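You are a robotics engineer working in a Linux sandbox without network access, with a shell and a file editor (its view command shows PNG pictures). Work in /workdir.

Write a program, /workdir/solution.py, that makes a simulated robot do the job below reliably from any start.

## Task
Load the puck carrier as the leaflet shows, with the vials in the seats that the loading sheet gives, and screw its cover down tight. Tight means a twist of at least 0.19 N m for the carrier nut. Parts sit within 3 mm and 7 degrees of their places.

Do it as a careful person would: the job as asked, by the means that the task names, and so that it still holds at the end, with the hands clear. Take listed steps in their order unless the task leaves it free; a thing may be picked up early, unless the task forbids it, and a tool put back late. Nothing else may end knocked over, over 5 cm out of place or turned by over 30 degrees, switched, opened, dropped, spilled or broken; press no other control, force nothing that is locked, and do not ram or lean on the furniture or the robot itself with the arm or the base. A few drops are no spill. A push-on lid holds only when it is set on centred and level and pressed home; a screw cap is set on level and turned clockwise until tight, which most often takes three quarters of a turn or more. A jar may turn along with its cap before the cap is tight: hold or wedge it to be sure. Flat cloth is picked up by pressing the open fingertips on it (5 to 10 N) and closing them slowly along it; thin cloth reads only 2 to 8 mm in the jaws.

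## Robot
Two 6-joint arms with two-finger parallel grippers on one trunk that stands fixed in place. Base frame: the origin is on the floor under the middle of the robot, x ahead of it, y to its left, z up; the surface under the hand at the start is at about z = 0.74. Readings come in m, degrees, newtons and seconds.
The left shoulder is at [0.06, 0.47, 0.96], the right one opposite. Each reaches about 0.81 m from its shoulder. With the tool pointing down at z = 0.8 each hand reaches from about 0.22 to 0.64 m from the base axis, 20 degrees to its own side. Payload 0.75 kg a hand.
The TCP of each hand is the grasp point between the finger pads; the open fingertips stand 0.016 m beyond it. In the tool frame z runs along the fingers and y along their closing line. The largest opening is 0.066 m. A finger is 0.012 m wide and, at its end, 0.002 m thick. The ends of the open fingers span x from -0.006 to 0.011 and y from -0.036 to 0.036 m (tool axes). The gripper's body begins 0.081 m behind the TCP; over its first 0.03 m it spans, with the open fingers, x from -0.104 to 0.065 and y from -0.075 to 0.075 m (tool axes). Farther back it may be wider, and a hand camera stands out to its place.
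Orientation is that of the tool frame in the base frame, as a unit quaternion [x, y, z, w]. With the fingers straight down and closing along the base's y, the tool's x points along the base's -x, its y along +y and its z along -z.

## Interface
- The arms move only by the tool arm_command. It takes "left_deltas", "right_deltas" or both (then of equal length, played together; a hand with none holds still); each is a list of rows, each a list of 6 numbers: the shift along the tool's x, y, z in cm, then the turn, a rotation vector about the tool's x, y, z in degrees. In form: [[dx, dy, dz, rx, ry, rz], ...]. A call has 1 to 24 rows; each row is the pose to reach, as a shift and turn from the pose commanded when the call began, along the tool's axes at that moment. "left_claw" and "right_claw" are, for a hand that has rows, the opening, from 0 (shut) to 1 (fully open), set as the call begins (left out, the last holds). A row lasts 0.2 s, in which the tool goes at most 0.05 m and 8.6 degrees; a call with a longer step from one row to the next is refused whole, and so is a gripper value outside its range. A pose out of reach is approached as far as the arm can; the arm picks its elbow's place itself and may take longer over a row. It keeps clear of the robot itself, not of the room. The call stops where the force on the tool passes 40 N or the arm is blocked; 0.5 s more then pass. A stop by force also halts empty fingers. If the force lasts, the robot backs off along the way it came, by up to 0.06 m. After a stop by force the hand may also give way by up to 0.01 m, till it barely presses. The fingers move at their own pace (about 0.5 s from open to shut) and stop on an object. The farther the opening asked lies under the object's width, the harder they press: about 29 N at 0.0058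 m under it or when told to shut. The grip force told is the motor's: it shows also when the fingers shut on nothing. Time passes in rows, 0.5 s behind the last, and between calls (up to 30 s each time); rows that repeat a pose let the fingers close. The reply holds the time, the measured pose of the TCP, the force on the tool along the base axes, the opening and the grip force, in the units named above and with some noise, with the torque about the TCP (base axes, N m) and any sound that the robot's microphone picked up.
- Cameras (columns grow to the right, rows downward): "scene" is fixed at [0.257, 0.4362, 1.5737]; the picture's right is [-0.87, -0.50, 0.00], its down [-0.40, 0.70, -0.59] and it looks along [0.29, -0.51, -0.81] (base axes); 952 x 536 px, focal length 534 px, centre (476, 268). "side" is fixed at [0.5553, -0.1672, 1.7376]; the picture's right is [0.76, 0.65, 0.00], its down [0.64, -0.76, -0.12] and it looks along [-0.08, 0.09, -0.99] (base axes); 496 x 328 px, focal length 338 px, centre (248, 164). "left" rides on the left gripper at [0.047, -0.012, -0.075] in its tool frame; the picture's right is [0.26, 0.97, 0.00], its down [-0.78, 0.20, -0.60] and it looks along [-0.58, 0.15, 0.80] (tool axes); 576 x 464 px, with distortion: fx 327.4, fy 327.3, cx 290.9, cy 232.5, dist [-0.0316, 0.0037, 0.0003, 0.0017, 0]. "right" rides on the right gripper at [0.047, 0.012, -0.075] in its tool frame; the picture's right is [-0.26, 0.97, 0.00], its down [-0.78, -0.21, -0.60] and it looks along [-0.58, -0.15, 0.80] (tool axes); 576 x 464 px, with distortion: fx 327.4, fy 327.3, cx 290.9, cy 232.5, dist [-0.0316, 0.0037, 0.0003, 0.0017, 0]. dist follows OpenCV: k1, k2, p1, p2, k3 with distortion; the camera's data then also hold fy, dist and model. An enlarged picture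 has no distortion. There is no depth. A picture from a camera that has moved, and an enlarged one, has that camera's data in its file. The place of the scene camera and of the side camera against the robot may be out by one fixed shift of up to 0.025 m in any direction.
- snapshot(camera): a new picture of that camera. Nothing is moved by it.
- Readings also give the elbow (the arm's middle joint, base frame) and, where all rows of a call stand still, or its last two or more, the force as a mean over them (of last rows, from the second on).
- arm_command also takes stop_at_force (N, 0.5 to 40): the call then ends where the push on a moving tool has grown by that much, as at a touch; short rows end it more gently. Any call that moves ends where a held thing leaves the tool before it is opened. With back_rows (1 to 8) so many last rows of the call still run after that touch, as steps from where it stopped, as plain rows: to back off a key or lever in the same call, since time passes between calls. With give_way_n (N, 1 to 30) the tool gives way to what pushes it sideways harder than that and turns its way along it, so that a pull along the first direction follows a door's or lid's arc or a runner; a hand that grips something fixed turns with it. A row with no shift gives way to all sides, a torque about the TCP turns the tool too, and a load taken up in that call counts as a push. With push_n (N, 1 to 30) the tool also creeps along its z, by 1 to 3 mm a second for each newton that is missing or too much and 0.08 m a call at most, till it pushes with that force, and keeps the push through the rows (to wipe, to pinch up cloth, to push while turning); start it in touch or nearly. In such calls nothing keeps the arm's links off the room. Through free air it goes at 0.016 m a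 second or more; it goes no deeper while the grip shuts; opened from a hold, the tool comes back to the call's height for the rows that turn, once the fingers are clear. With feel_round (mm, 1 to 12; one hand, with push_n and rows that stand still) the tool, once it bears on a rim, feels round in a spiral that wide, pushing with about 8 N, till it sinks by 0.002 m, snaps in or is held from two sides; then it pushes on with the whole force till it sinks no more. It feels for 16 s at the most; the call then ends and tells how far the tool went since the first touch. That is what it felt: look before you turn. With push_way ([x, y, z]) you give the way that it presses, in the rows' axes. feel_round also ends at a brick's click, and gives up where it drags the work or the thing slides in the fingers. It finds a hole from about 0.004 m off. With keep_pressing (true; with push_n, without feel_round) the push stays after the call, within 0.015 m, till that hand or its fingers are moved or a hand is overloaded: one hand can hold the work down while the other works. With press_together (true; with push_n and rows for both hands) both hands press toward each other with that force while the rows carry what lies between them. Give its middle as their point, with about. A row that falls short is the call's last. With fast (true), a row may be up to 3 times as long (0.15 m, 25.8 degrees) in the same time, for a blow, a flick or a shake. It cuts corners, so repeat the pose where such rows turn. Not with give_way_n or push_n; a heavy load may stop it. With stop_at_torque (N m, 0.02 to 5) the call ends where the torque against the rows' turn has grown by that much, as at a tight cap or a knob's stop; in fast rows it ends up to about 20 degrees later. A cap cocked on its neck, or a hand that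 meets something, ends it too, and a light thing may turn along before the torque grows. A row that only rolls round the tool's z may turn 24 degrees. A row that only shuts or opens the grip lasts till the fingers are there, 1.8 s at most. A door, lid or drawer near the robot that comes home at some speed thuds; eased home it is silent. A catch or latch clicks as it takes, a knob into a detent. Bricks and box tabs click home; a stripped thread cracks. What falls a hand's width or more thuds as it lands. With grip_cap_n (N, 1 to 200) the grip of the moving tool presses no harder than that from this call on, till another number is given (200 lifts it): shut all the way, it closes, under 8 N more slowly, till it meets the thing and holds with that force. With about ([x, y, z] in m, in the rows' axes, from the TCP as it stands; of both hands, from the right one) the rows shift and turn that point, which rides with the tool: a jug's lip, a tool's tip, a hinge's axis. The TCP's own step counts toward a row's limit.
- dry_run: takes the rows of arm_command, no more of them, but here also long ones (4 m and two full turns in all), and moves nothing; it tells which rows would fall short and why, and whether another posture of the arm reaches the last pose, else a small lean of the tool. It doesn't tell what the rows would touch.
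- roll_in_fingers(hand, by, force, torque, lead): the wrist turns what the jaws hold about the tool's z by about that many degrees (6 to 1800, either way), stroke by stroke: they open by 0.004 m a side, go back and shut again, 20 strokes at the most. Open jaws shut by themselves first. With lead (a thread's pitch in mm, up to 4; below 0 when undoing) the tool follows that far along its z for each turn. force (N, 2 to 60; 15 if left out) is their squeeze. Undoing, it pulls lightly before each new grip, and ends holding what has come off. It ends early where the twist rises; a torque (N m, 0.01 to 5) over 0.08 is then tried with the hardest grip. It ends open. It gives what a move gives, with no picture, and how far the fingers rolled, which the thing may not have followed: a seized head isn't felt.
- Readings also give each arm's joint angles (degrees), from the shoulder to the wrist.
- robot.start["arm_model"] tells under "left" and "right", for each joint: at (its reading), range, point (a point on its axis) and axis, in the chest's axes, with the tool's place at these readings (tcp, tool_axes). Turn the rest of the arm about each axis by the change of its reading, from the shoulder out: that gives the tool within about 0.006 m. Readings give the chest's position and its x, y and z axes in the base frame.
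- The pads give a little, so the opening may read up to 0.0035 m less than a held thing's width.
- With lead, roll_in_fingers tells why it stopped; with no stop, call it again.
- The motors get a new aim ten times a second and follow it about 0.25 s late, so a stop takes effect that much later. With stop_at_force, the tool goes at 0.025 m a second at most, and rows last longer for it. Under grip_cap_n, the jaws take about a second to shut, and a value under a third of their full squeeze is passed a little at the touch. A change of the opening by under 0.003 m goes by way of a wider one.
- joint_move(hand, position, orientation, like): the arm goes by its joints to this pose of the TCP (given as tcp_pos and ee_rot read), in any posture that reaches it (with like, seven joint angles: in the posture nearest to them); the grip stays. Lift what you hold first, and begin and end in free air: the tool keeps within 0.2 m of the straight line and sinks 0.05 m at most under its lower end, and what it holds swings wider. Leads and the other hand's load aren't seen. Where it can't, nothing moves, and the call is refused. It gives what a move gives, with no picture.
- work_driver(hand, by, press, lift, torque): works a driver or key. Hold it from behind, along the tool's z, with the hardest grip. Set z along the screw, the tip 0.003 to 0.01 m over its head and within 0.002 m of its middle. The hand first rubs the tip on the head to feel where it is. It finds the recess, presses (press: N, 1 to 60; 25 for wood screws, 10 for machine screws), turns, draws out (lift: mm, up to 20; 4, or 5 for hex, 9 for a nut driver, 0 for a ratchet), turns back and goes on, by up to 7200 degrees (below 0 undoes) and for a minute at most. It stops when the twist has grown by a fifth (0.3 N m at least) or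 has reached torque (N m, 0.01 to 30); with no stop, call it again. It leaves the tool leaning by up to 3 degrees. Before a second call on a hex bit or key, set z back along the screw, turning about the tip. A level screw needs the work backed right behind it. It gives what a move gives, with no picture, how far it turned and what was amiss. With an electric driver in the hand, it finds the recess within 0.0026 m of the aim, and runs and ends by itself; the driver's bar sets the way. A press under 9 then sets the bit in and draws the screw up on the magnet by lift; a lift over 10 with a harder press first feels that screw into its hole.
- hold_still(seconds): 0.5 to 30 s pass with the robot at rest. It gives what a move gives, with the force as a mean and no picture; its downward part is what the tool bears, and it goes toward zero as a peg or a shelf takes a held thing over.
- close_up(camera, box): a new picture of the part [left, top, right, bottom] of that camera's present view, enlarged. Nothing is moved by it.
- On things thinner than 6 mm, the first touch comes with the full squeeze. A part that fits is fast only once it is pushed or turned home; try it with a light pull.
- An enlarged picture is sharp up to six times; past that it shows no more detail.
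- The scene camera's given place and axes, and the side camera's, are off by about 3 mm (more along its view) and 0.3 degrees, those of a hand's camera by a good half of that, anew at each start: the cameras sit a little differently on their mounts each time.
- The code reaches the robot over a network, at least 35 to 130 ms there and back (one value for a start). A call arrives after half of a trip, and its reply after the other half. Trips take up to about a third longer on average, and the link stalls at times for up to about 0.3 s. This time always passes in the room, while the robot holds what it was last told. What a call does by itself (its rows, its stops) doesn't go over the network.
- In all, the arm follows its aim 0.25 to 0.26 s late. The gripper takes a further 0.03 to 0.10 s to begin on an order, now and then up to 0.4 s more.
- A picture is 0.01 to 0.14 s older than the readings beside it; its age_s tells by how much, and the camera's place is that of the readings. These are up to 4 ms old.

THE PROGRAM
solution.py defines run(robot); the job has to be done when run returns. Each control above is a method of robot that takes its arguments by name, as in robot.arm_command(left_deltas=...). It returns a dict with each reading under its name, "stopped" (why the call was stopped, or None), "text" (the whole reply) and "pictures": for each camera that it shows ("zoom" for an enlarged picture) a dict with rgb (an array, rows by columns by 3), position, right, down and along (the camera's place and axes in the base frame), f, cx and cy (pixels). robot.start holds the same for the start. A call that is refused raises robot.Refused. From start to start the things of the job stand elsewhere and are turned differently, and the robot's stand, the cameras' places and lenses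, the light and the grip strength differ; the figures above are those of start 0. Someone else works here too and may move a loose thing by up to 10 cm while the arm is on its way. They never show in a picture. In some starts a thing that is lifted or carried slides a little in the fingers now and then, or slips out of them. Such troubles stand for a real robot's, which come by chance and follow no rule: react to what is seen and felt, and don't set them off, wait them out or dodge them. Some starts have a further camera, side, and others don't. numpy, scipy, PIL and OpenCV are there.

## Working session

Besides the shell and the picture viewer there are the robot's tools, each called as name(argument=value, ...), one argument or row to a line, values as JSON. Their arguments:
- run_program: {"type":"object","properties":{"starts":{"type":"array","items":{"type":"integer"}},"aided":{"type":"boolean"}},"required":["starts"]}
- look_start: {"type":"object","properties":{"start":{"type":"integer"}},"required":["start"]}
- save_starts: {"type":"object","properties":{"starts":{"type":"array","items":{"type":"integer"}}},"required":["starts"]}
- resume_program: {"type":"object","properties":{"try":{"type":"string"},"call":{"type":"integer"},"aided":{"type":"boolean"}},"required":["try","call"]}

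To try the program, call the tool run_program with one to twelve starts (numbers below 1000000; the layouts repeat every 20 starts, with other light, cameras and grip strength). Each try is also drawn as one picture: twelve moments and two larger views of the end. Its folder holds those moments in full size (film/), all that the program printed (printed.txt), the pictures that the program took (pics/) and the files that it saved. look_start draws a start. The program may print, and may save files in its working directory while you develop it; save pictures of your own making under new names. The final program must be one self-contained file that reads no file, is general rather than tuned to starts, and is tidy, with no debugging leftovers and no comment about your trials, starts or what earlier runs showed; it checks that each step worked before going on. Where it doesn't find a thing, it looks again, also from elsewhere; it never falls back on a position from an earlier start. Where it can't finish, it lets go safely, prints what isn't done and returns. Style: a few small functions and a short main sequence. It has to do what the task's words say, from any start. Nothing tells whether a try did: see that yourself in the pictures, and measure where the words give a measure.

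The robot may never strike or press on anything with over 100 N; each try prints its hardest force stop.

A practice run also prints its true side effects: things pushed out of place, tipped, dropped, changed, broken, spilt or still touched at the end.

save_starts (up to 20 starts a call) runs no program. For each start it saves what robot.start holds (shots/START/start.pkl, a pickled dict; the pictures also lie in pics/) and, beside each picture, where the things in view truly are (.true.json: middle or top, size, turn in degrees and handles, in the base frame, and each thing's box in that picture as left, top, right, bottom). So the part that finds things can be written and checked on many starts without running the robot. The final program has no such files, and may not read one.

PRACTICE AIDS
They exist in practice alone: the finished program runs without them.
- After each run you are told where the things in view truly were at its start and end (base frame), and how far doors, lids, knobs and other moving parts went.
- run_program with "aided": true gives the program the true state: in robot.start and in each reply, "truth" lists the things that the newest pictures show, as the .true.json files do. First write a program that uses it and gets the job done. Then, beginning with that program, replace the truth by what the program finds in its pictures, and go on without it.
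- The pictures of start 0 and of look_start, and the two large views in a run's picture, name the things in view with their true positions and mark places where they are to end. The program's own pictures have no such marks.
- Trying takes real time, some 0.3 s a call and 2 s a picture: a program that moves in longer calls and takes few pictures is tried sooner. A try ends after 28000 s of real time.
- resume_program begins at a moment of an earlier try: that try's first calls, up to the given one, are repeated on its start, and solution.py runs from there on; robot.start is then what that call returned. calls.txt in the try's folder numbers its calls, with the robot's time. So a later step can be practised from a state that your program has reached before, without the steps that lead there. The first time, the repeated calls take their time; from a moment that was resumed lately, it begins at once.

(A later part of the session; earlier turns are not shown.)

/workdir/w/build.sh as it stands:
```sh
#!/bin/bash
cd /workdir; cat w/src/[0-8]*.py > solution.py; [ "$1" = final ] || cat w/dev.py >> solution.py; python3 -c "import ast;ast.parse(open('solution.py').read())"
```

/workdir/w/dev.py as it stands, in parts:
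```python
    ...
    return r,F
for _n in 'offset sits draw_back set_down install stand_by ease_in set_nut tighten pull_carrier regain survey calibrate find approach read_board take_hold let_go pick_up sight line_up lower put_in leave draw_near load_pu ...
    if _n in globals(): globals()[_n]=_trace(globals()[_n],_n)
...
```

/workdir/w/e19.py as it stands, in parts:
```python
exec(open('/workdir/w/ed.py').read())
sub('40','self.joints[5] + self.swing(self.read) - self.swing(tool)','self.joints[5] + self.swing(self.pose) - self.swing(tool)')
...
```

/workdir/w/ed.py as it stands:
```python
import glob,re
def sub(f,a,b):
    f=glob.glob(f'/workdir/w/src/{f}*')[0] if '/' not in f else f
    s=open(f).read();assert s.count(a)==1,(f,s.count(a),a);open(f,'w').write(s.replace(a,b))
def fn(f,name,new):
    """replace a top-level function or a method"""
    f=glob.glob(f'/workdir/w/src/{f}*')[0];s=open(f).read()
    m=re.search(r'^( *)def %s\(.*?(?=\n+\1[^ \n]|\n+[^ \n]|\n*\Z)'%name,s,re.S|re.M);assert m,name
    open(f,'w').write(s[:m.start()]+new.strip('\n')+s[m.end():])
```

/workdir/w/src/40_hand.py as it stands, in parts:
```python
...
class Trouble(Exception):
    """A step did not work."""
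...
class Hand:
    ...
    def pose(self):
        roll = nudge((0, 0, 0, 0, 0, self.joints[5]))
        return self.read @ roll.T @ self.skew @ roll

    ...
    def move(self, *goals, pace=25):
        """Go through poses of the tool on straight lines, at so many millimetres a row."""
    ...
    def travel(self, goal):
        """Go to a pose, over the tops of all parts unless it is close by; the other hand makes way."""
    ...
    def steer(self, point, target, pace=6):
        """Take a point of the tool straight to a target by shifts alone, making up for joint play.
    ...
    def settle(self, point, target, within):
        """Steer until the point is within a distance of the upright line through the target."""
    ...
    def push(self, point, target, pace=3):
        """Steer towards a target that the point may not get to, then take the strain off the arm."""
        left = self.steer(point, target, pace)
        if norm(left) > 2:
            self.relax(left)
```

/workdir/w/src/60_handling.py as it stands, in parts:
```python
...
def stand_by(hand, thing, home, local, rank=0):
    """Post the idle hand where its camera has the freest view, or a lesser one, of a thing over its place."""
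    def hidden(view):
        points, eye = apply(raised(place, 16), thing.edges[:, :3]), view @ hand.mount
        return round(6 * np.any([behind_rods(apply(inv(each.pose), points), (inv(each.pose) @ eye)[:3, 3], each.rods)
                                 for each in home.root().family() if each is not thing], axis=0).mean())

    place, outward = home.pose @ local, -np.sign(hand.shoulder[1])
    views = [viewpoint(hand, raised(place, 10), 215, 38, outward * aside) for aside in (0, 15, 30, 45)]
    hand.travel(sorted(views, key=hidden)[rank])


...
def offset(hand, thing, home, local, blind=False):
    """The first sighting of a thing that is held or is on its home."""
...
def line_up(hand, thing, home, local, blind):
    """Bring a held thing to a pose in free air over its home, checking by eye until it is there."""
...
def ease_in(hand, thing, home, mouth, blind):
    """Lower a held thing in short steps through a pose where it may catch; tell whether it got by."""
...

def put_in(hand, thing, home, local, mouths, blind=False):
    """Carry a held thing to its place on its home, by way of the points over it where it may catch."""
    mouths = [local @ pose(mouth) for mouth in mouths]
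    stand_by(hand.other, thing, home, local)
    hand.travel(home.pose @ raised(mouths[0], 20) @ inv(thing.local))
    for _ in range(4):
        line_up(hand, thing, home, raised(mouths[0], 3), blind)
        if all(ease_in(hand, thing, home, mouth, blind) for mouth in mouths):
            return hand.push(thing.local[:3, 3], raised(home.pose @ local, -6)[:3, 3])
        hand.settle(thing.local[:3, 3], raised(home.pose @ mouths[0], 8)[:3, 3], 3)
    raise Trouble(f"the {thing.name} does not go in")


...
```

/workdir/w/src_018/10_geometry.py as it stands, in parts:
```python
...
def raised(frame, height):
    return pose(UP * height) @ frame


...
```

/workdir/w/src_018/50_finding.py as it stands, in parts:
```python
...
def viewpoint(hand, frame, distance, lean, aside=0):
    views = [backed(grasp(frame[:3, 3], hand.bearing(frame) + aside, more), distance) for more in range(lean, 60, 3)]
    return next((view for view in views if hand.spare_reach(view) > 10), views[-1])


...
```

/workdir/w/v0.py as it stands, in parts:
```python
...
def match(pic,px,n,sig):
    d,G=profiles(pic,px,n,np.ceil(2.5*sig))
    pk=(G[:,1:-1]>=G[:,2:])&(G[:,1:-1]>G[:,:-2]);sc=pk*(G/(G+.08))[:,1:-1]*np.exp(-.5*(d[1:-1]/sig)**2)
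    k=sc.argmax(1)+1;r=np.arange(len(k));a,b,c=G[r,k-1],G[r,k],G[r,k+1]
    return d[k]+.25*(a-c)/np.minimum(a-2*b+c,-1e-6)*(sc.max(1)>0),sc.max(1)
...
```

View /workdir/w/a.png

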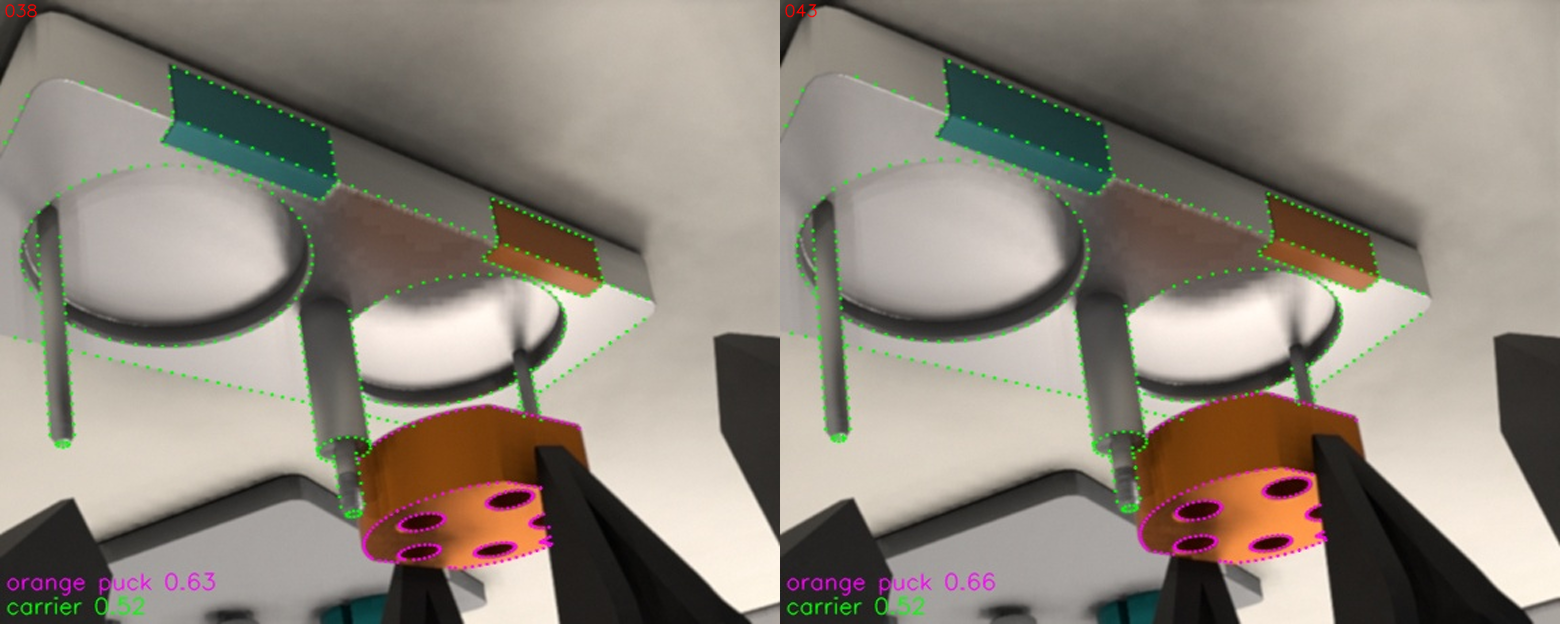

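```bash
cd /workdir && cat > w/t16.py <<'E'
import glob,re,sys
for d in sorted(sum([glob.glob('/workdir/runs/%s_*'%a) for a in sys.argv[1:]],[])):
    L=open(d+'/log.txt').read().split('\n')
    for i,l in enumerate(L):
        if re.search(r'ease_in left \w+ puck carrier \[\S+ \S+ 16.0',l):
            n=0;dd='';res=''
            for m in L[i+1:i+60]:
                if 'steer' in m: n+=1;st=m
                if re.search('locate.* puck',m): dd+=re.search(r'd (\[.*?\])',m)[1]
                if re.match(r'\s*\S+ {5}-> (True|False)',m): res=m.split()[-1];break
            print(d[-11:],l.split()[0],l.split()[3],n,res,dd,re.search(r'left \[.*?\] F \[.*?\]',st)[0])
E
python3 w/t16.py 018 019
```

```text
018_start12 145.7 orange 16  [-0.6 -0.1 -0.2 -0.8 3.5 -0.1][-0.4 -0.0 0.9 0.1 0.7 0.1][-0.0 0.6 -0.5 -0.1 -0.1 -0.6][-0.1 0.0 0.0 0.1 -0.1 -0.1] left [0.9 0.1 -0.0] F [-1.3 3.3 -0.8]
018_start12 167.5 orange 11  [1.0 -0.9 -1.0 -0.4 0.0 0.1][-0.3 0.0 -0.0 -0.2 0.0 0.9][0.1 -0.1 -0.4 0.2 0.1 0.9][0.8 11.7 -1.8 0.9 -0.5 -2.2][-1.1 0.0 1.8 -0.1 -0.5 -0.3][-0.3 0.1 -0.4 0.1 -0.0 0.1] left [2.1 -0.2 4.0] F [0.4 0.3 -2.3]
018_start12 219.1 teal 14  [2.7 -5.9 3.9 -0.7 0.5 0.8][0.5 0.3 -0.3 0.1 -0.4 1.2][0.5 0.0 0.1 0.0 -0.2 1.3] left [0.9 -0.4 1.5] F [0.2 -0.3 -2.4]
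018_start16 168.9 orange 13  [-0.6 0.0 0.2 -0.0 3.1 0.1][0.4 0.9 0.4 0.4 -0.7 0.4][-0.7 1.4 0.5 0.1 0.4 0.2][-4.6 20.3 -3.0 0.2 0.1 -2.6][0.0 -2.2 0.8 -0.2 -0.3 -0.5][-0.2 -0.3 0.4 -0.1 -0.0 0.2] left [1.4 -0.6 2.6] F [-0.1 -0.2 -3.3]
018_start16 218.8 teal 11  [0.4 -0.2 0.3 0.1 -2.0 0.2][0.4 0.3 -0.4 -0.0 -0.2 1.1][0.6 -0.3 0.2 -0.3 -0.0 1.3] left [-1.0 -0.5 0.9] F [-0.2 0.4 -1.3]
018_start19 169.1 orange 16  [-1.5 -0.9 0.9 -1.0 5.1 0.4][-0.5 1.7 0.3 0.7 0.2 -0.4][-0.1 0.4 -0.6 -0.1 0.0 -0.3][0.5 -0.4 -0.2 0.0 -0.2 -0.1] left [-0.4 0.7 -0.8] F [-1.5 2.5 -1.6]
018_start19 191.0 orange 9  [0.6 -0.7 -0.4 -0.0 -0.0 0.4][-0.6 -0.2 -0.0 0.0 0.3 0.7][-0.4 -0.1 -0.1 -0.0 0.2 0.4][3.7 -1.6 -0.4 0.4 -0.2 -1.5][0.5 -1.6 -0.1 0.1 -0.8 -0.9][-0.1 0.6 -0.5 0.1 0.1 0.1] left [-0.4 0.6 2.3] F [0.1 0.1 -2.9]
018_start19 239.6 teal 10  [-0.8 1.1 -0.5 0.3 0.0 0.1][0.3 0.6 -0.4 0.2 -0.5 1.2][0.8 -0.0 0.3 -0.1 0.1 1.1] left [0.7 -0.2 3.3] F [0.2 -0.3 -1.4]
018_start20 196.7 orange 14  [-1.7 0.6 0.9 0.1 1.5 0.2][-0.4 -0.3 -0.1 0.1 0.2 -0.1][-0.5 -0.3 0.1 -0.1 0.2 -0.1][-5.5 12.1 -0.7 0.5 -0.2 2.0][2.0 -0.4 1.0 -0.2 -0.2 -0.1][-0.6 -0.3 -0.1 -0.1 0.0 -0.0] left [-0.1 0.2 0.1] F [2.9 -1.0 -1.6]
018_start20 250.4 teal 10  [-0.8 0.7 -0.4 0.1 0.4 0.1][-0.6 -0.2 0.2 -0.1 0.6 0.9][0.4 -0.9 0.5 -0.2 0.1 0.6] left [0.3 1.1 0.9] F [-0.9 1.0 -0.9]
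018_start21 131.9 orange 10  [0.5 0.2 -0.6 -0.1 -0.1 0.0][-0.5 0.0 -0.2 -0.1 -0.1 0.3][-0.0 -0.3 -0.3 -0.0 0.1 0.1][11.5 2.3 -0.4 0.4 -0.2 1.3][0.0 0.6 1.4 -0.1 0.2 0.2][-0.2 0.3 0.4 -0.1 0.0 0.1] left [0.9 -1.5 3.1] F [-0.2 0.4 -4.4]
018_start21 190.9 teal 10  [-1.9 0.8 -1.8 0.2 0.4 -0.2][0.4 0.0 -0.2 0.4 0.2 -0.1][0.9 -0.4 0.3 -0.1 0.0 -0.7] left [-1.9 -1.0 -0.6] F [0.0 0.6 -1.8]
018_start23 176.1 orange 9  [0.7 -0.8 -0.5 -0.5 0.0 -0.0][-0.5 -0.1 -0.2 0.1 0.0 0.4][0.4 -0.6 -0.6 -0.0 0.0 0.6][18.0 -6.1 -2.5 0.8 -0.3 -0.5][1.0 -0.6 3.1 0.0 -0.1 -0.1][0.0 -0.3 -1.5 -0.0 0.0 -0.1] left [-0.0 0.3 2.0] F [0.2 -0.1 -3.6]
018_start23 237.0 teal 9  [-1.4 1.7 -0.8 0.5 0.0 0.5][0.3 0.5 -0.4 0.5 0.1 1.2][0.8 -0.2 0.2 -0.1 -0.1 0.6] left [-0.5 -1.1 0.6] F [-1.6 -0.1 -2.0]
/018_start7 144.2 orange 6  [-0.7 0.4 -0.1 -0.1 4.0 -0.2][-1.9 -0.2 1.4 -0.4 5.4 -0.5][-0.1 -1.2 2.2 -0.9 5.6 -0.6][-1.8 -0.1 1.6 -0.2 5.3 -0.6][-1.0 -0.7 2.8 -1.0 5.6 -0.5][-1.9 -0.1 1.6 -0.2 5.8 -0.6][0.2 -0.6 2.0 -1.1 5.5 -0.8] left [-2.3 2.1 -0.0] F [-0.3 0.3 -1.5]
/018_start7 221.3 orange 15  [-1.7 0.7 1.1 0.4 6.2 0.5][-0.7 -2.4 -0.1 0.4 -2.2 -1.6][0.0 0.6 -0.1 0.3 0.1 0.3][0.4 -0.7 -0.1 -0.1 -0.1 0.2] left [-0.6 -0.7 0.4] F [-0.1 2.9 -0.9]
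/018_start7 240.9 orange 15  [-1.5 1.3 0.5 0.7 -1.7 0.4][-0.6 0.2 -0.3 -0.1 0.1 0.4][-0.3 0.3 -0.0 0.0 0.2 0.3][-7.7 1.8 -1.5 0.7 -0.4 2.2][1.5 -0.7 2.0 -0.3 -0.3 -0.2][-0.5 -0.2 -0.9 -0.1 0.1 -0.0] left [-2.1 0.0 -0.5] F [-2.4 1.6 0.0]
/018_start7 294.9 teal 9  [-0.4 0.5 -0.3 0.2 0.1 -0.0][0.3 0.1 -0.2 -0.0 -0.1 1.0][1.3 -1.0 0.6 -0.3 -0.2 1.2] left [-1.7 -0.3 3.2] F [0.1 0.2 -3.0]
019_start10 159.1 orange 10  [1.2 -1.8 -1.1 -0.4 -0.2 0.2][-0.4 -0.3 -0.2 -0.0 -0.1 0.5][0.6 -0.9 -0.6 0.0 -0.0 0.5][-5.7 -2.7 -2.9 0.9 -0.2 -5.1][-1.8 -0.6 2.0 0.1 -0.3 -0.7][0.5 -0.2 -0.8 0.2 -0.1 0.1] left [0.2 -0.4 2.9] F [1.2 -0.9 -2.1]
019_start10 213.9 teal 11  [-3.3 2.9 -3.2 -0.1 0.5 0.9][0.3 0.3 -0.3 0.7 0.6 2.1] left [0.2 1.6 2.8] F [0.1 -0.9 -2.0]
019_start16 188.0 orange 24  [-1.1 0.9 0.3 -0.1 1.6 -0.7][-0.4 -0.0 0.1 0.1 -0.0 0.8][-0.4 0.8 0.1 -0.0 0.2 0.5] left [0.0 -0.2 0.9] F [-0.3 -0.9 -0.2]
019_start16 222.9 orange 24  [-1.3 1.2 0.2 -0.0 0.4 -0.5][0.2 -0.9 0.6 -0.0 0.0 -0.4][0.2 -0.6 -0.0 -0.2 -0.1 0.2] left [-2.3 -0.5 -0.5] F [6.6 -0.8 -0.5]
019_start16 253.5 orange 24  [-20.3 23.9 0.3 -0.6 1.1 7.4][0.2 -0.8 -0.1 0.1 -0.1 0.7][-0.9 0.0 -0.1 -0.6 0.2 -0.5] left [-1.1 -0.8 0.1] F [3.6 -1.8 -1.8]
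019_start16 290.7 orange 21 False  left [-2.5 0.5 1.5] F [-0.1 0.2 -1.7]
019_start16 387.7 orange 17  [-0.9 0.2 0.2 -0.1 1.3 -0.1][-1.2 0.6 0.4 0.3 0.9 -1.8][0.3 0.8 -0.6 0.3 0.0 0.6][0.3 -0.4 0.0 -0.2 -0.2 -0.0] left [-0.1 -1.0 1.2] F [0.2 0.0 -0.9]
019_start16 411.9 orange 19  [-1.6 -0.1 -0.1 0.2 4.9 0.1][-1.0 1.5 0.9 0.3 1.0 0.4][0.2 0.4 -1.2 -0.0 0.1 -0.9][-0.2 0.4 -0.1 -0.2 0.1 -0.3] left [-0.3 -0.4 0.1] F [0.6 -1.4 -0.2]
019_start16 438.2 orange 11  [-27.1 22.1 7.6 -2.2 0.2 -2.7][17.6 -29.0 -11.6 1.0 0.8 9.3][-14.4 8.4 -4.5 -2.3 -0.3 6.0][-20.7 14.4 18.4 1.6 2.4 -3.5][0.0 0.0 0.0 0.0 -0.0 0.0][1.8 -1.9 -5.2 -2.6 -1.5 -13.6][0.8 -0.9 0.2 -0.3 -1.1 -11.1][-18.1 6.1 5.9 -2.4 1.3 -13.9][-5.6 1.4 4.6 1.2 -0.4 -5.9][-32.6 -2.4 -10.4 -4.3 3.9 13.7][-23.2 1.7 9.1 -2.7 -1.5 -8.7][-7.3 0.9 1.9 3.3 3.8 -3.1][3.1 0.2 6.2 -3.0 4.2 -2.3][-13.8 1.8 19.5 -4.4 -3.5 -1.6] left [-0.7 -0.5 0.1] F [-0.6 -0.3 -3.6]
019_start16 571.1 orange 23  [-1.1 1.2 0.6 0.4 1.5 -0.1][0.0 -0.7 -0.0 -0.1 -0.1 0.6][0.8 -0.6 -0.4 -0.1 -0.2 -0.1] left [-0.3 1.7 -1.1] F [1.7 -0.8 0.2]
019_start16 591.7 orange 16  [-1.6 -0.4 0.5 0.2 4.7 0.3][-0.2 1.6 0.4 0.4 0.4 -0.7][-0.2 1.1 -1.2 -0.2 0.2 -0.0][0.1 -0.7 -0.0 -0.1 -0.1 -0.1] left [-0.6 -0.5 1.1] F [0.8 1.0 -0.3]
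019_start16 617.4 orange 19 False  left [-3.9 3.7 -2.4] F [0.0 0.1 -1.5]
019_start16 705.7 orange 11  [0.5 -0.8 -0.4 -0.4 -0.1 0.2][-0.4 0.2 -0.1 -0.1 0.0 0.8][0.2 -0.1 -0.4 0.1 0.1 0.9][-4.5 21.9 -2.3 0.6 0.2 -2.8][-1.9 -1.7 0.4 -0.1 -0.2 -0.3][1.7 -1.0 1.0 -0.2 -0.4 -0.2] left [-0.5 1.1 2.7] F [-0.5 0.3 -3.1]
019_start16 749.4 teal 9  [-1.0 1.8 -1.2 0.7 -0.3 0.5][0.6 0.4 -0.5 0.5 -0.4 1.9][0.6 -0.1 0.1 -0.1 -0.1 1.7] left [0.2 -1.2 1.1] F [-0.7 -0.4 -2.3]
019_start21 132.0 orange 9  [-0.2 0.6 -0.0 -0.1 0.0 0.2][-0.4 -0.4 -0.2 0.2 -0.0 -0.6][-0.2 -0.4 -0.1 -0.0 0.1 -0.8][11.6 2.4 -0.4 0.4 -0.2 1.6][0.2 0.5 1.7 -0.1 0.0 0.1] left [2.1 0.1 3.7] F [-0.3 0.1 -3.9]
019_start21 294.6 teal 10  [-2.0 -0.1 -0.5 0.0 0.8 -0.1][0.7 0.2 -0.5 0.2 -0.0 1.0][1.0 -0.2 0.4 -0.0 0.2 0.8] left [0.2 -0.4 1.2] F [0.2 0.3 -2.5]
019_start24 181.6 orange 11  [0.1 -0.7 0.1 -0.0 0.0 0.5][0.8 0.1 -0.1 0.2 0.1 0.7][0.3 0.2 0.1 0.0 0.2 0.7][-9.1 -4.1 -1.8 0.8 -0.3 2.2][4.2 -2.3 1.3 -0.8 -0.4 -0.9][-0.5 -0.4 -1.1 -0.0 0.1 0.3] left [-0.6 -0.3 3.0] F [0.1 0.3 -3.7]
019_start24 232.9 teal 13  [-1.2 0.3 0.1 -0.2 3.6 0.1][0.2 0.3 -0.2 -0.0 -0.1 0.7][0.4 0.0 0.2 0.1 0.3 0.6] left [0.1 -0.4 -0.9] F [4.0 2.2 -0.6]
019_start25 196.5 orange 12  [-1.6 -0.7 1.2 -0.1 0.5 0.4][0.8 0.3 0.1 0.2 -0.4 -0.5][-0.6 -0.0 0.8 -0.1 0.4 -0.3][-7.3 -5.6 -0.4 0.4 -0.0 -0.0][0.3 0.0 1.1 -0.3 -0.1 -0.2][-0.7 0.5 -0.7 -0.1 0.1 -0.2] left [1.2 -0.2 4.3] F [0.3 0.2 -3.1]
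019_start25 259.9 teal 16  [1.0 0.5 1.7 0.0 1.8 0.3][-0.4 -0.7 0.4 0.2 0.3 0.4][1.2 -0.6 0.8 -0.0 0.0 0.4] left [-1.7 -1.3 0.5] F [-0.7 0.4 -1.7]
019_start26 143.3 orange 20  [-2.1 0.6 -1.8 -0.2 6.3 0.1][0.6 -0.2 -0.2 -0.4 0.0 -0.7][0.4 -0.6 -0.4 0.1 -0.2 0.4] left [-0.3 -0.7 0.5] F [1.5 -0.8 0.0]
019_start26 166.3 orange 23  [-2.1 -2.2 0.9 -0.1 3.9 -1.6][0.2 -0.3 -0.1 -0.6 0.2 0.4][-0.4 0.1 0.5 -0.2 0.0 0.4] left [-0.3 -0.9 -0.1] F [0.4 -0.3 -1.3]
019_start26 196.7 orange 19  [0.3 -0.4 -0.9 -0.1 -0.1 0.2][0.6 1.1 1.1 0.3 -0.7 -3.2][1.1 0.2 -0.7 0.1 0.0 -3.2][2.0 -6.4 -1.0 1.0 0.3 -8.7][-4.0 3.0 1.0 0.2 -0.2 -0.0] left [0.3 0.0 -0.1] F [0.1 0.5 0.7]
019_start26 262.3 teal 24  [1.4 -0.0 1.2 -0.5 -3.1 -0.4][-1.0 0.6 -0.3 0.2 -0.1 0.3][-0.5 0.4 -0.1 0.0 -0.1 -0.3] left [-0.5 -0.9 0.3] F [2.3 -0.2 -0.7]
019_start26 289.3 teal 23  [0.4 0.1 0.8 0.3 -0.6 -0.3][-0.6 0.2 -0.6 -0.3 0.1 0.6][0.3 -0.6 -0.2 -0.2 -0.2 0.0] left [-0.8 -0.4 -0.4] F [-3.4 10.4 6.7]
019_start26 310.2 teal 14  [-0.4 2.1 -1.4 1.1 -3.2 0.4][-0.1 -0.4 -0.1 0.2 0.4 1.2][1.0 -2.6 1.2 -0.2 -0.3 1.5] left [-0.2 0.4 3.0] F [-0.2 0.1 -2.8]
019_start28 138.4 orange 18  [-1.5 0.6 0.6 -0.1 3.2 0.2][0.1 -0.1 0.3 0.0 0.4 -0.5][0.3 -0.1 -0.3 0.0 0.1 0.0][0.4 0.1 -0.2 -0.3 -0.0 -0.0] left [-1.0 -0.5 1.5] F [0.5 -0.3 -0.3]
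019_start28 162.9 orange 16  [-1.7 0.5 1.2 -0.2 4.7 -0.2][0.4 -0.3 -0.3 0.1 0.2 -0.3][-0.0 -0.1 -0.2 -0.0 0.3 0.1][-0.3 0.4 0.3 -0.1 0.1 -0.2] left [0.9 -0.6 -0.0] F [1.2 -0.4 -0.5]
019_start28 183.6 orange 13  [-1.0 0.3 0.6 0.1 1.9 0.3][-0.5 0.1 -0.1 0.2 -0.0 -0.4][-0.5 0.2 0.1 -0.0 0.1 -0.4][8.1 -14.1 -1.0 0.4 -0.1 -2.8][-1.4 1.0 1.1 0.4 -0.1 -0.1] left [1.0 1.1 2.5] F [0.7 -0.1 -3.3]
019_start28 232.3 teal 13  [4.0 -1.1 2.9 0.3 -1.0 0.4][0.3 0.5 -0.3 0.4 0.2 0.4][0.6 0.1 0.3 -0.0 0.3 0.0] left [-0.7 -0.3 1.6] F [0.9 -1.0 0.8]
019_start29 167.9 orange 10  [-1.0 0.1 1.2 0.2 0.3 -0.2][-0.4 -0.3 -0.1 0.2 0.1 -0.6][-0.3 -0.3 -0.0 -0.1 0.1 -0.9][5.8 -2.2 -2.2 0.3 -0.1 -3.2][-1.0 -0.1 1.1 -0.0 -0.3 -0.3] left [-1.0 0.5 2.6] F [-0.2 0.2 -3.2]
019_start29 224.2 teal 11  [0.3 0.3 0.5 -0.1 0.2 0.3][-0.1 0.7 -0.4 -0.2 -0.1 0.9][-0.6 0.5 -0.2 -0.0 0.3 0.8] left [0.0 -0.0 3.1] F [0.3 -0.3 -1.9]
```

```bash
cd /workdir && cp -r w/src w/src_019 && cat > w/e20.py <<'E'
exec(open('/workdir/w/ed.py').read())
sub('60','''    views = [viewpoint(hand, raised(place, 10), 215, 38, outward * aside) for aside in (0, 15, 30, 45)]
''','''    views = [viewpoint(hand, raised(place, 10), 180, 24, outward * aside) @ pose((80, 0, 0))
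             for aside in (0, 15, 30, 45)]
''')
fn('60','line_up','''def line_up(hand, thing, home, local, blind, turning):
    """Bring a held thing to a pose just over its home, checking by eye until it is there."""
    for _ in range(5):
        off, goal = offset(hand, thing, home, local, blind), home.pose @ local
        askew = norm(off[3:5]) > 2.2 if thing.round else norm(off[3:5]) > 1.3 or abs(off[5]) > 50 / thing.radius
        if askew and turning:
            hand.move(raised(goal, 6) @ inv(thing.local), pace=8)
        close = norm(off[:2]) < 2.5 and abs(off[2]) < 8 and not (askew and turning)
        hand.settle(thing.local[:3, 3], goal[:3, 3], 0.55 if close else 1.3)
        if close:
            return
''')
fn('60','ease_in','''def ease_in(hand, thing, goal):
    """Lower a held thing in short steps through a pose where it may catch."""
    before = np.inf
    for _ in range(6):
        height = thing.pose[2, 3] - goal[2, 3]
        if height < -3:
            return
        hand.steer(thing.local[:3, 3], raised(goal, height - (3.5 if height < before - 1.2 else 1))[:3, 3])
        before = height


def get_through(hand, thing, home, mouth, blind, threaded):
    """Take a held thing past a point of its home where it may catch, and see that it got by."""
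    for attempt in range(5):
        line_up(hand, thing, home, raised(mouth, 3), blind, turning=attempt or not threaded)
        ease_in(hand, thing, home.pose @ mouth)
        off = offset(hand, thing, home, mouth, blind)
        if off[2] < -0.8 and norm(off[3:5]) < (7 if thing.round else 3.5):
            return
        hand.settle(thing.local[:3, 3], raised(home.pose @ mouth, 7)[:3, 3], 3)
        if not thing.round:  # a wide thing that catches tips towards the side where it has room
            mouth = mouth @ pose((np.clip(off[4] / 4, -0.8, 0.8), 0, 0))
    raise Trouble(f"the {thing.name} does not go in")
''')
fn('60','put_in','''def put_in(hand, thing, home, local, mouths, blind=False):
    """Carry a held thing to its place on its home, by way of the points over it where it may catch."""
    stand_by(hand.other, thing, home, local)
    hand.travel(raised(home.pose @ local @ pose(mouths[0]), 20) @ inv(thing.local))
    for passed, mouth in enumerate(mouths):
        get_through(hand, thing, home, local @ pose(mouth), blind, threaded=passed)
    hand.push(thing.local[:3, 3], raised(home.pose @ local, -6)[:3, 3])
''')
sub('/workdir/w/dev.py',"'offset sits","'get_through offset sits")
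E
python3 w/e20.py && w/build.sh && grep -n "load_puck\|install.*puck" runs/019_start16/log.txt runs/019_start26/log.txt runs/019_start28/log.txt| cut -c1-170; ls w/*.py | tr '\n' ' '; cat w/r*.py 2>/dev/null | head -40
```

```text
runs/019_start16/log.txt:98: 100.6  install  left orange puck carrier [-45.0 0.0 10.0 180.0 0.0] @call 61 c26
runs/019_start16/log.txt:99: 100.6   load_puck left orange puck carrier [-45.0 0.0 10.0 180.0 0.0] @call 61 c27
runs/019_start16/log.txt:162: 151.5   load_puck left orange puck carrier [-45.0 0.0 10.0 180.0 0.0] @call 96 c40
runs/019_start16/log.txt:537: 345.0   load_puck left orange puck carrier [-45.0 0.0 10.0 180.0 0.0] @call 273 c121
runs/019_start16/log.txt:893: 514.9   load_puck left orange puck carrier [-45.0 0.0 10.0 180.0 0.0] @call 421 c226
runs/019_start16/log.txt:1229: 669.8   load_puck left orange puck carrier [-45.0 0.0 10.0 180.0 0.0] @call 561 c307
runs/019_start16/log.txt:1351: 716.8  install  left teal puck carrier [45.0 0.0 10.0 0.0 0.0] @call 607 c342
runs/019_start16/log.txt:1352: 716.8   load_puck left teal puck carrier [45.0 0.0 10.0 0.0 0.0] @call 607 c343
runs/019_start16/log.txt:1458: 759.6  install  right blue vial teal puck [-6.5 20.0 6.0 0.0 0.0] @call 645 c375
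runs/019_start16/log.txt:1582: 804.9  install  right green vial teal puck [-21.0 0.0 6.0 0.0 0.0] @call 683 c436
runs/019_start16/log.txt:1678: 848.0  install  right yellow vial teal puck [-6.5 -20.0 6.0 0.0 0.0] @call 720 c473
runs/019_start16/log.txt:1770: 887.5  install  right red vial teal puck [17.0 -12.3 6.0 0.0 0.0] @call 753 c509
runs/019_start16/log.txt:1861: 925.1  install  right blue vial orange puck [17.0 12.3 6.0 0.0 0.0] @call 785 c545
runs/019_start16/log.txt:1961: 977.5  install  right yellow vial orange puck [-6.5 20.0 6.0 0.0 0.0] @call 827 c583
runs/019_start16/log.txt:2059:1028.5  install  right red vial orange puck [-21.0 0.0 6.0 0.0 0.0] @call 867 c621
runs/019_start16/log.txt:2178:1090.2  install  right black vial orange puck [-6.5 -20.0 6.0 0.0 0.0] @call 916 c667
runs/019_start16/log.txt:2278:1140.9  install  right green vial orange puck [17.0 -12.3 6.0 0.0 0.0] @call 957 c705
runs/019_start26/log.txt:101: 106.0  install  left orange puck carrier [-45.0 0.0 10.0 180.0 0.0] @call 64 c25
runs/019_start26/log.txt:102: 106.0   load_puck left orange puck carrier [-45.0 0.0 10.0 180.0 0.0] @call 64 c26
runs/019_start26/log.txt:368: 216.9  install  left teal puck carrier [45.0 0.0 10.0 0.0 0.0] @call 174 c93
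runs/019_start26/log.txt:369: 216.9   load_puck left teal puck carrier [45.0 0.0 10.0 0.0 0.0] @call 174 c94
runs/019_start26/log.txt:613: 325.0  install  right blue vial teal puck [-6.5 20.0 6.0 0.0 0.0] @call 278 c153
runs/019_start26/log.txt:712: 371.2  install  right green vial teal puck [-21.0 0.0 6.0 0.0 0.0] @call 318 c191
runs/019_start26/log.txt:806: 414.4  install  right yellow vial teal puck [-6.5 -20.0 6.0 0.0 0.0] @call 353 c228
runs/019_start26/log.txt:901: 464.3  install  right red vial teal puck [17.0 -12.3 6.0 0.0 0.0] @call 389 c264
runs/019_start26/log.txt:1012: 524.1  install  right blue vial orange puck [17.0 12.3 6.0 0.0 0.0] @call 434 c303
runs/019_start26/log.txt:1108: 576.1  install  right yellow vial orange puck [-6.5 20.0 6.0 0.0 0.0] @call 472 c341
runs/019_start26/log.txt:1206: 629.8  install  right red vial orange puck [-21.0 0.0 6.0 0.0 0.0] @call 512 c379
runs/019_start26/log.txt:1385: 735.6  install  right black vial orange puck [-6.5 -20.0 6.0 0.0 0.0] @call 588 c447
runs/019_start26/log.txt:1485: 791.1  install  right green vial orange puck [17.0 -12.3 6.0 0.0 0.0] @call 629 c485
runs/019_start28/log.txt:101:  95.0  install  left orange puck carrier [-45.0 0.0 10.0 180.0 0.0] @call 64 c25
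runs/019_start28/log.txt:102:  95.0   load_puck left orange puck carrier [-45.0 0.0 10.0 180.0 0.0] @call 64 c26
runs/019_start28/log.txt:364: 197.1  install  left teal puck carrier [45.0 0.0 10.0 0.0 0.0] @call 165 c98
runs/019_start28/log.txt:365: 197.1   load_puck left teal puck carrier [45.0 0.0 10.0 0.0 0.0] @call 165 c99
runs/019_start28/log.txt:479: 250.3  install  right blue vial teal puck [-6.5 20.0 6.0 0.0 0.0] @call 208 c131
runs/019_start28/log.txt:580: 299.5  install  right green vial teal puck [-21.0 0.0 6.0 0.0 0.0] @call 250 c169
runs/019_start28/log.txt:677: 345.9  install  right yellow vial teal puck [-6.5 -20.0 6.0 0.0 0.0] @call 288 c206
runs/019_start28/log.txt:776: 389.7  install  right red vial teal puck [17.0 -12.3 6.0 0.0 0.0] @call 328 c244
runs/019_start28/log.txt:874: 432.8  install  right blue vial orange puck [17.0 12.3 6.0 0.0 0.0] @call 367 c282
runs/019_start28/log.txt:973: 486.8  install  right yellow vial orange puck [-6.5 20.0 6.0 0.0 0.0] @call 408 c320
runs/019_start28/log.txt:1090: 548.5  install  right red vial orange puck [-21.0 0.0 6.0 0.0 0.0] @call 457 c366
runs/019_start28/log.txt:1214: 618.0  install  right black vial orange puck [-6.5 -20.0 6.0 0.0 0.0] @call 512 c412
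runs/019_start28/log.txt:1316: 673.4  install  right green vial orange puck [17.0 -12.3 6.0 0.0 0.0] @call 555 c449
w/ba.py w/base.py w/cal.py w/dev.py w/e19.py w/e20.py w/ed.py w/exp.py w/fing.py w/jt.py w/kin.py w/lib.py w/mo.py w/mont.py w/names.py w/plot.py w/rect.py w/sm.py w/t1.py w/t10.py w/t11.py w/t12.py w/t13.py w/t14.py w/t15.py w/t16.py w/t2.py w/t3.py w/t4.py w/t5.py w/t6.py w/t7.py w/t8.py w/t9.py w/tq.py w/tr.py w/v0.py import json,cv2,numpy as np
def load(f):
    d=json.load(open(f[:-4]+'.json'));d={k:(np.array(v) if isinstance(v,list) else v) for k,v in d.items()};d['rgb']=cv2.imread(f)[:,:,::-1].copy();return d
def rect(p,c,yaw,z,hx,hy,s=6):
    a=np.radians(yaw);u,v=np.meshgrid(np.arange(-hx*s,hx*s)/s,-np.arange(-hy*s,hy*s)/s)
    X=np.dstack([c[0]+(u*np.cos(a)-v*np.sin(a))/1e3,c[1]+(u*np.sin(a)+v*np.cos(a))/1e3,u*0+z])-p['position']
    Z=X@p['along'];mx=p['f']*(X@p['right'])/Z+p['cx']-.5;my=p['f']*(X@p['down'])/Z+p['cy']-.5
    im=cv2.remap(p['rgb'][:,:,::-1],mx.astype('f4'),my.astype('f4'),cv2.INTER_CUBIC);o=im.copy()
    for g in range(-hx//10*10,hx,10):
        cv2.line(o,((g+hx)*s,0),((g+hx)*s,9999),(255,0,0));cv2.putText(im,str(g),((g+hx)*s,10),0,.35,(0,0,0))
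    for g in range(-hy//10*10,hy,10):
        cv2.line(o,(0,(hy-g)*s),(9999,(hy-g)*s),(255,0,0));cv2.putText(im,str(g),(0,(hy-g)*s),0,.35,(0,0,0))
    return cv2.addWeighted(im,.75,o,.25,0)
if __name__=='__main__':
    R='runs/002_start0/pics/%03d_zoom.png'
    a=np.vstack([rect(load(R%7),[.541,-.036],-94,.756,100,50,5),rect(load(R%9),[.541,-.036],-94,.756,100,50,5),rect(load(R%8),[.601,.23],-85,.767,100,50,5)])
    b=np.vstack([rect(load(R%8),[.48,.158],89,.774,50,50,5),rect(load(R%8),[.468,.277],-79,.774,50,50,5),rect(load(R%8),[.529,.223],95,.768,50,50,5)])
    cv2.imwrite('w/a.png',np.hstack([a,b]))
```

```bash
cd /workdir && cat > w/x_pucks.py <<'E'
_lc=load_carrier
def load_carrier(*a):
    yield next(_lc(*a))
E
w/build.sh && cat w/x_pucks.py >> solution.py
```

```text
(no output)
```

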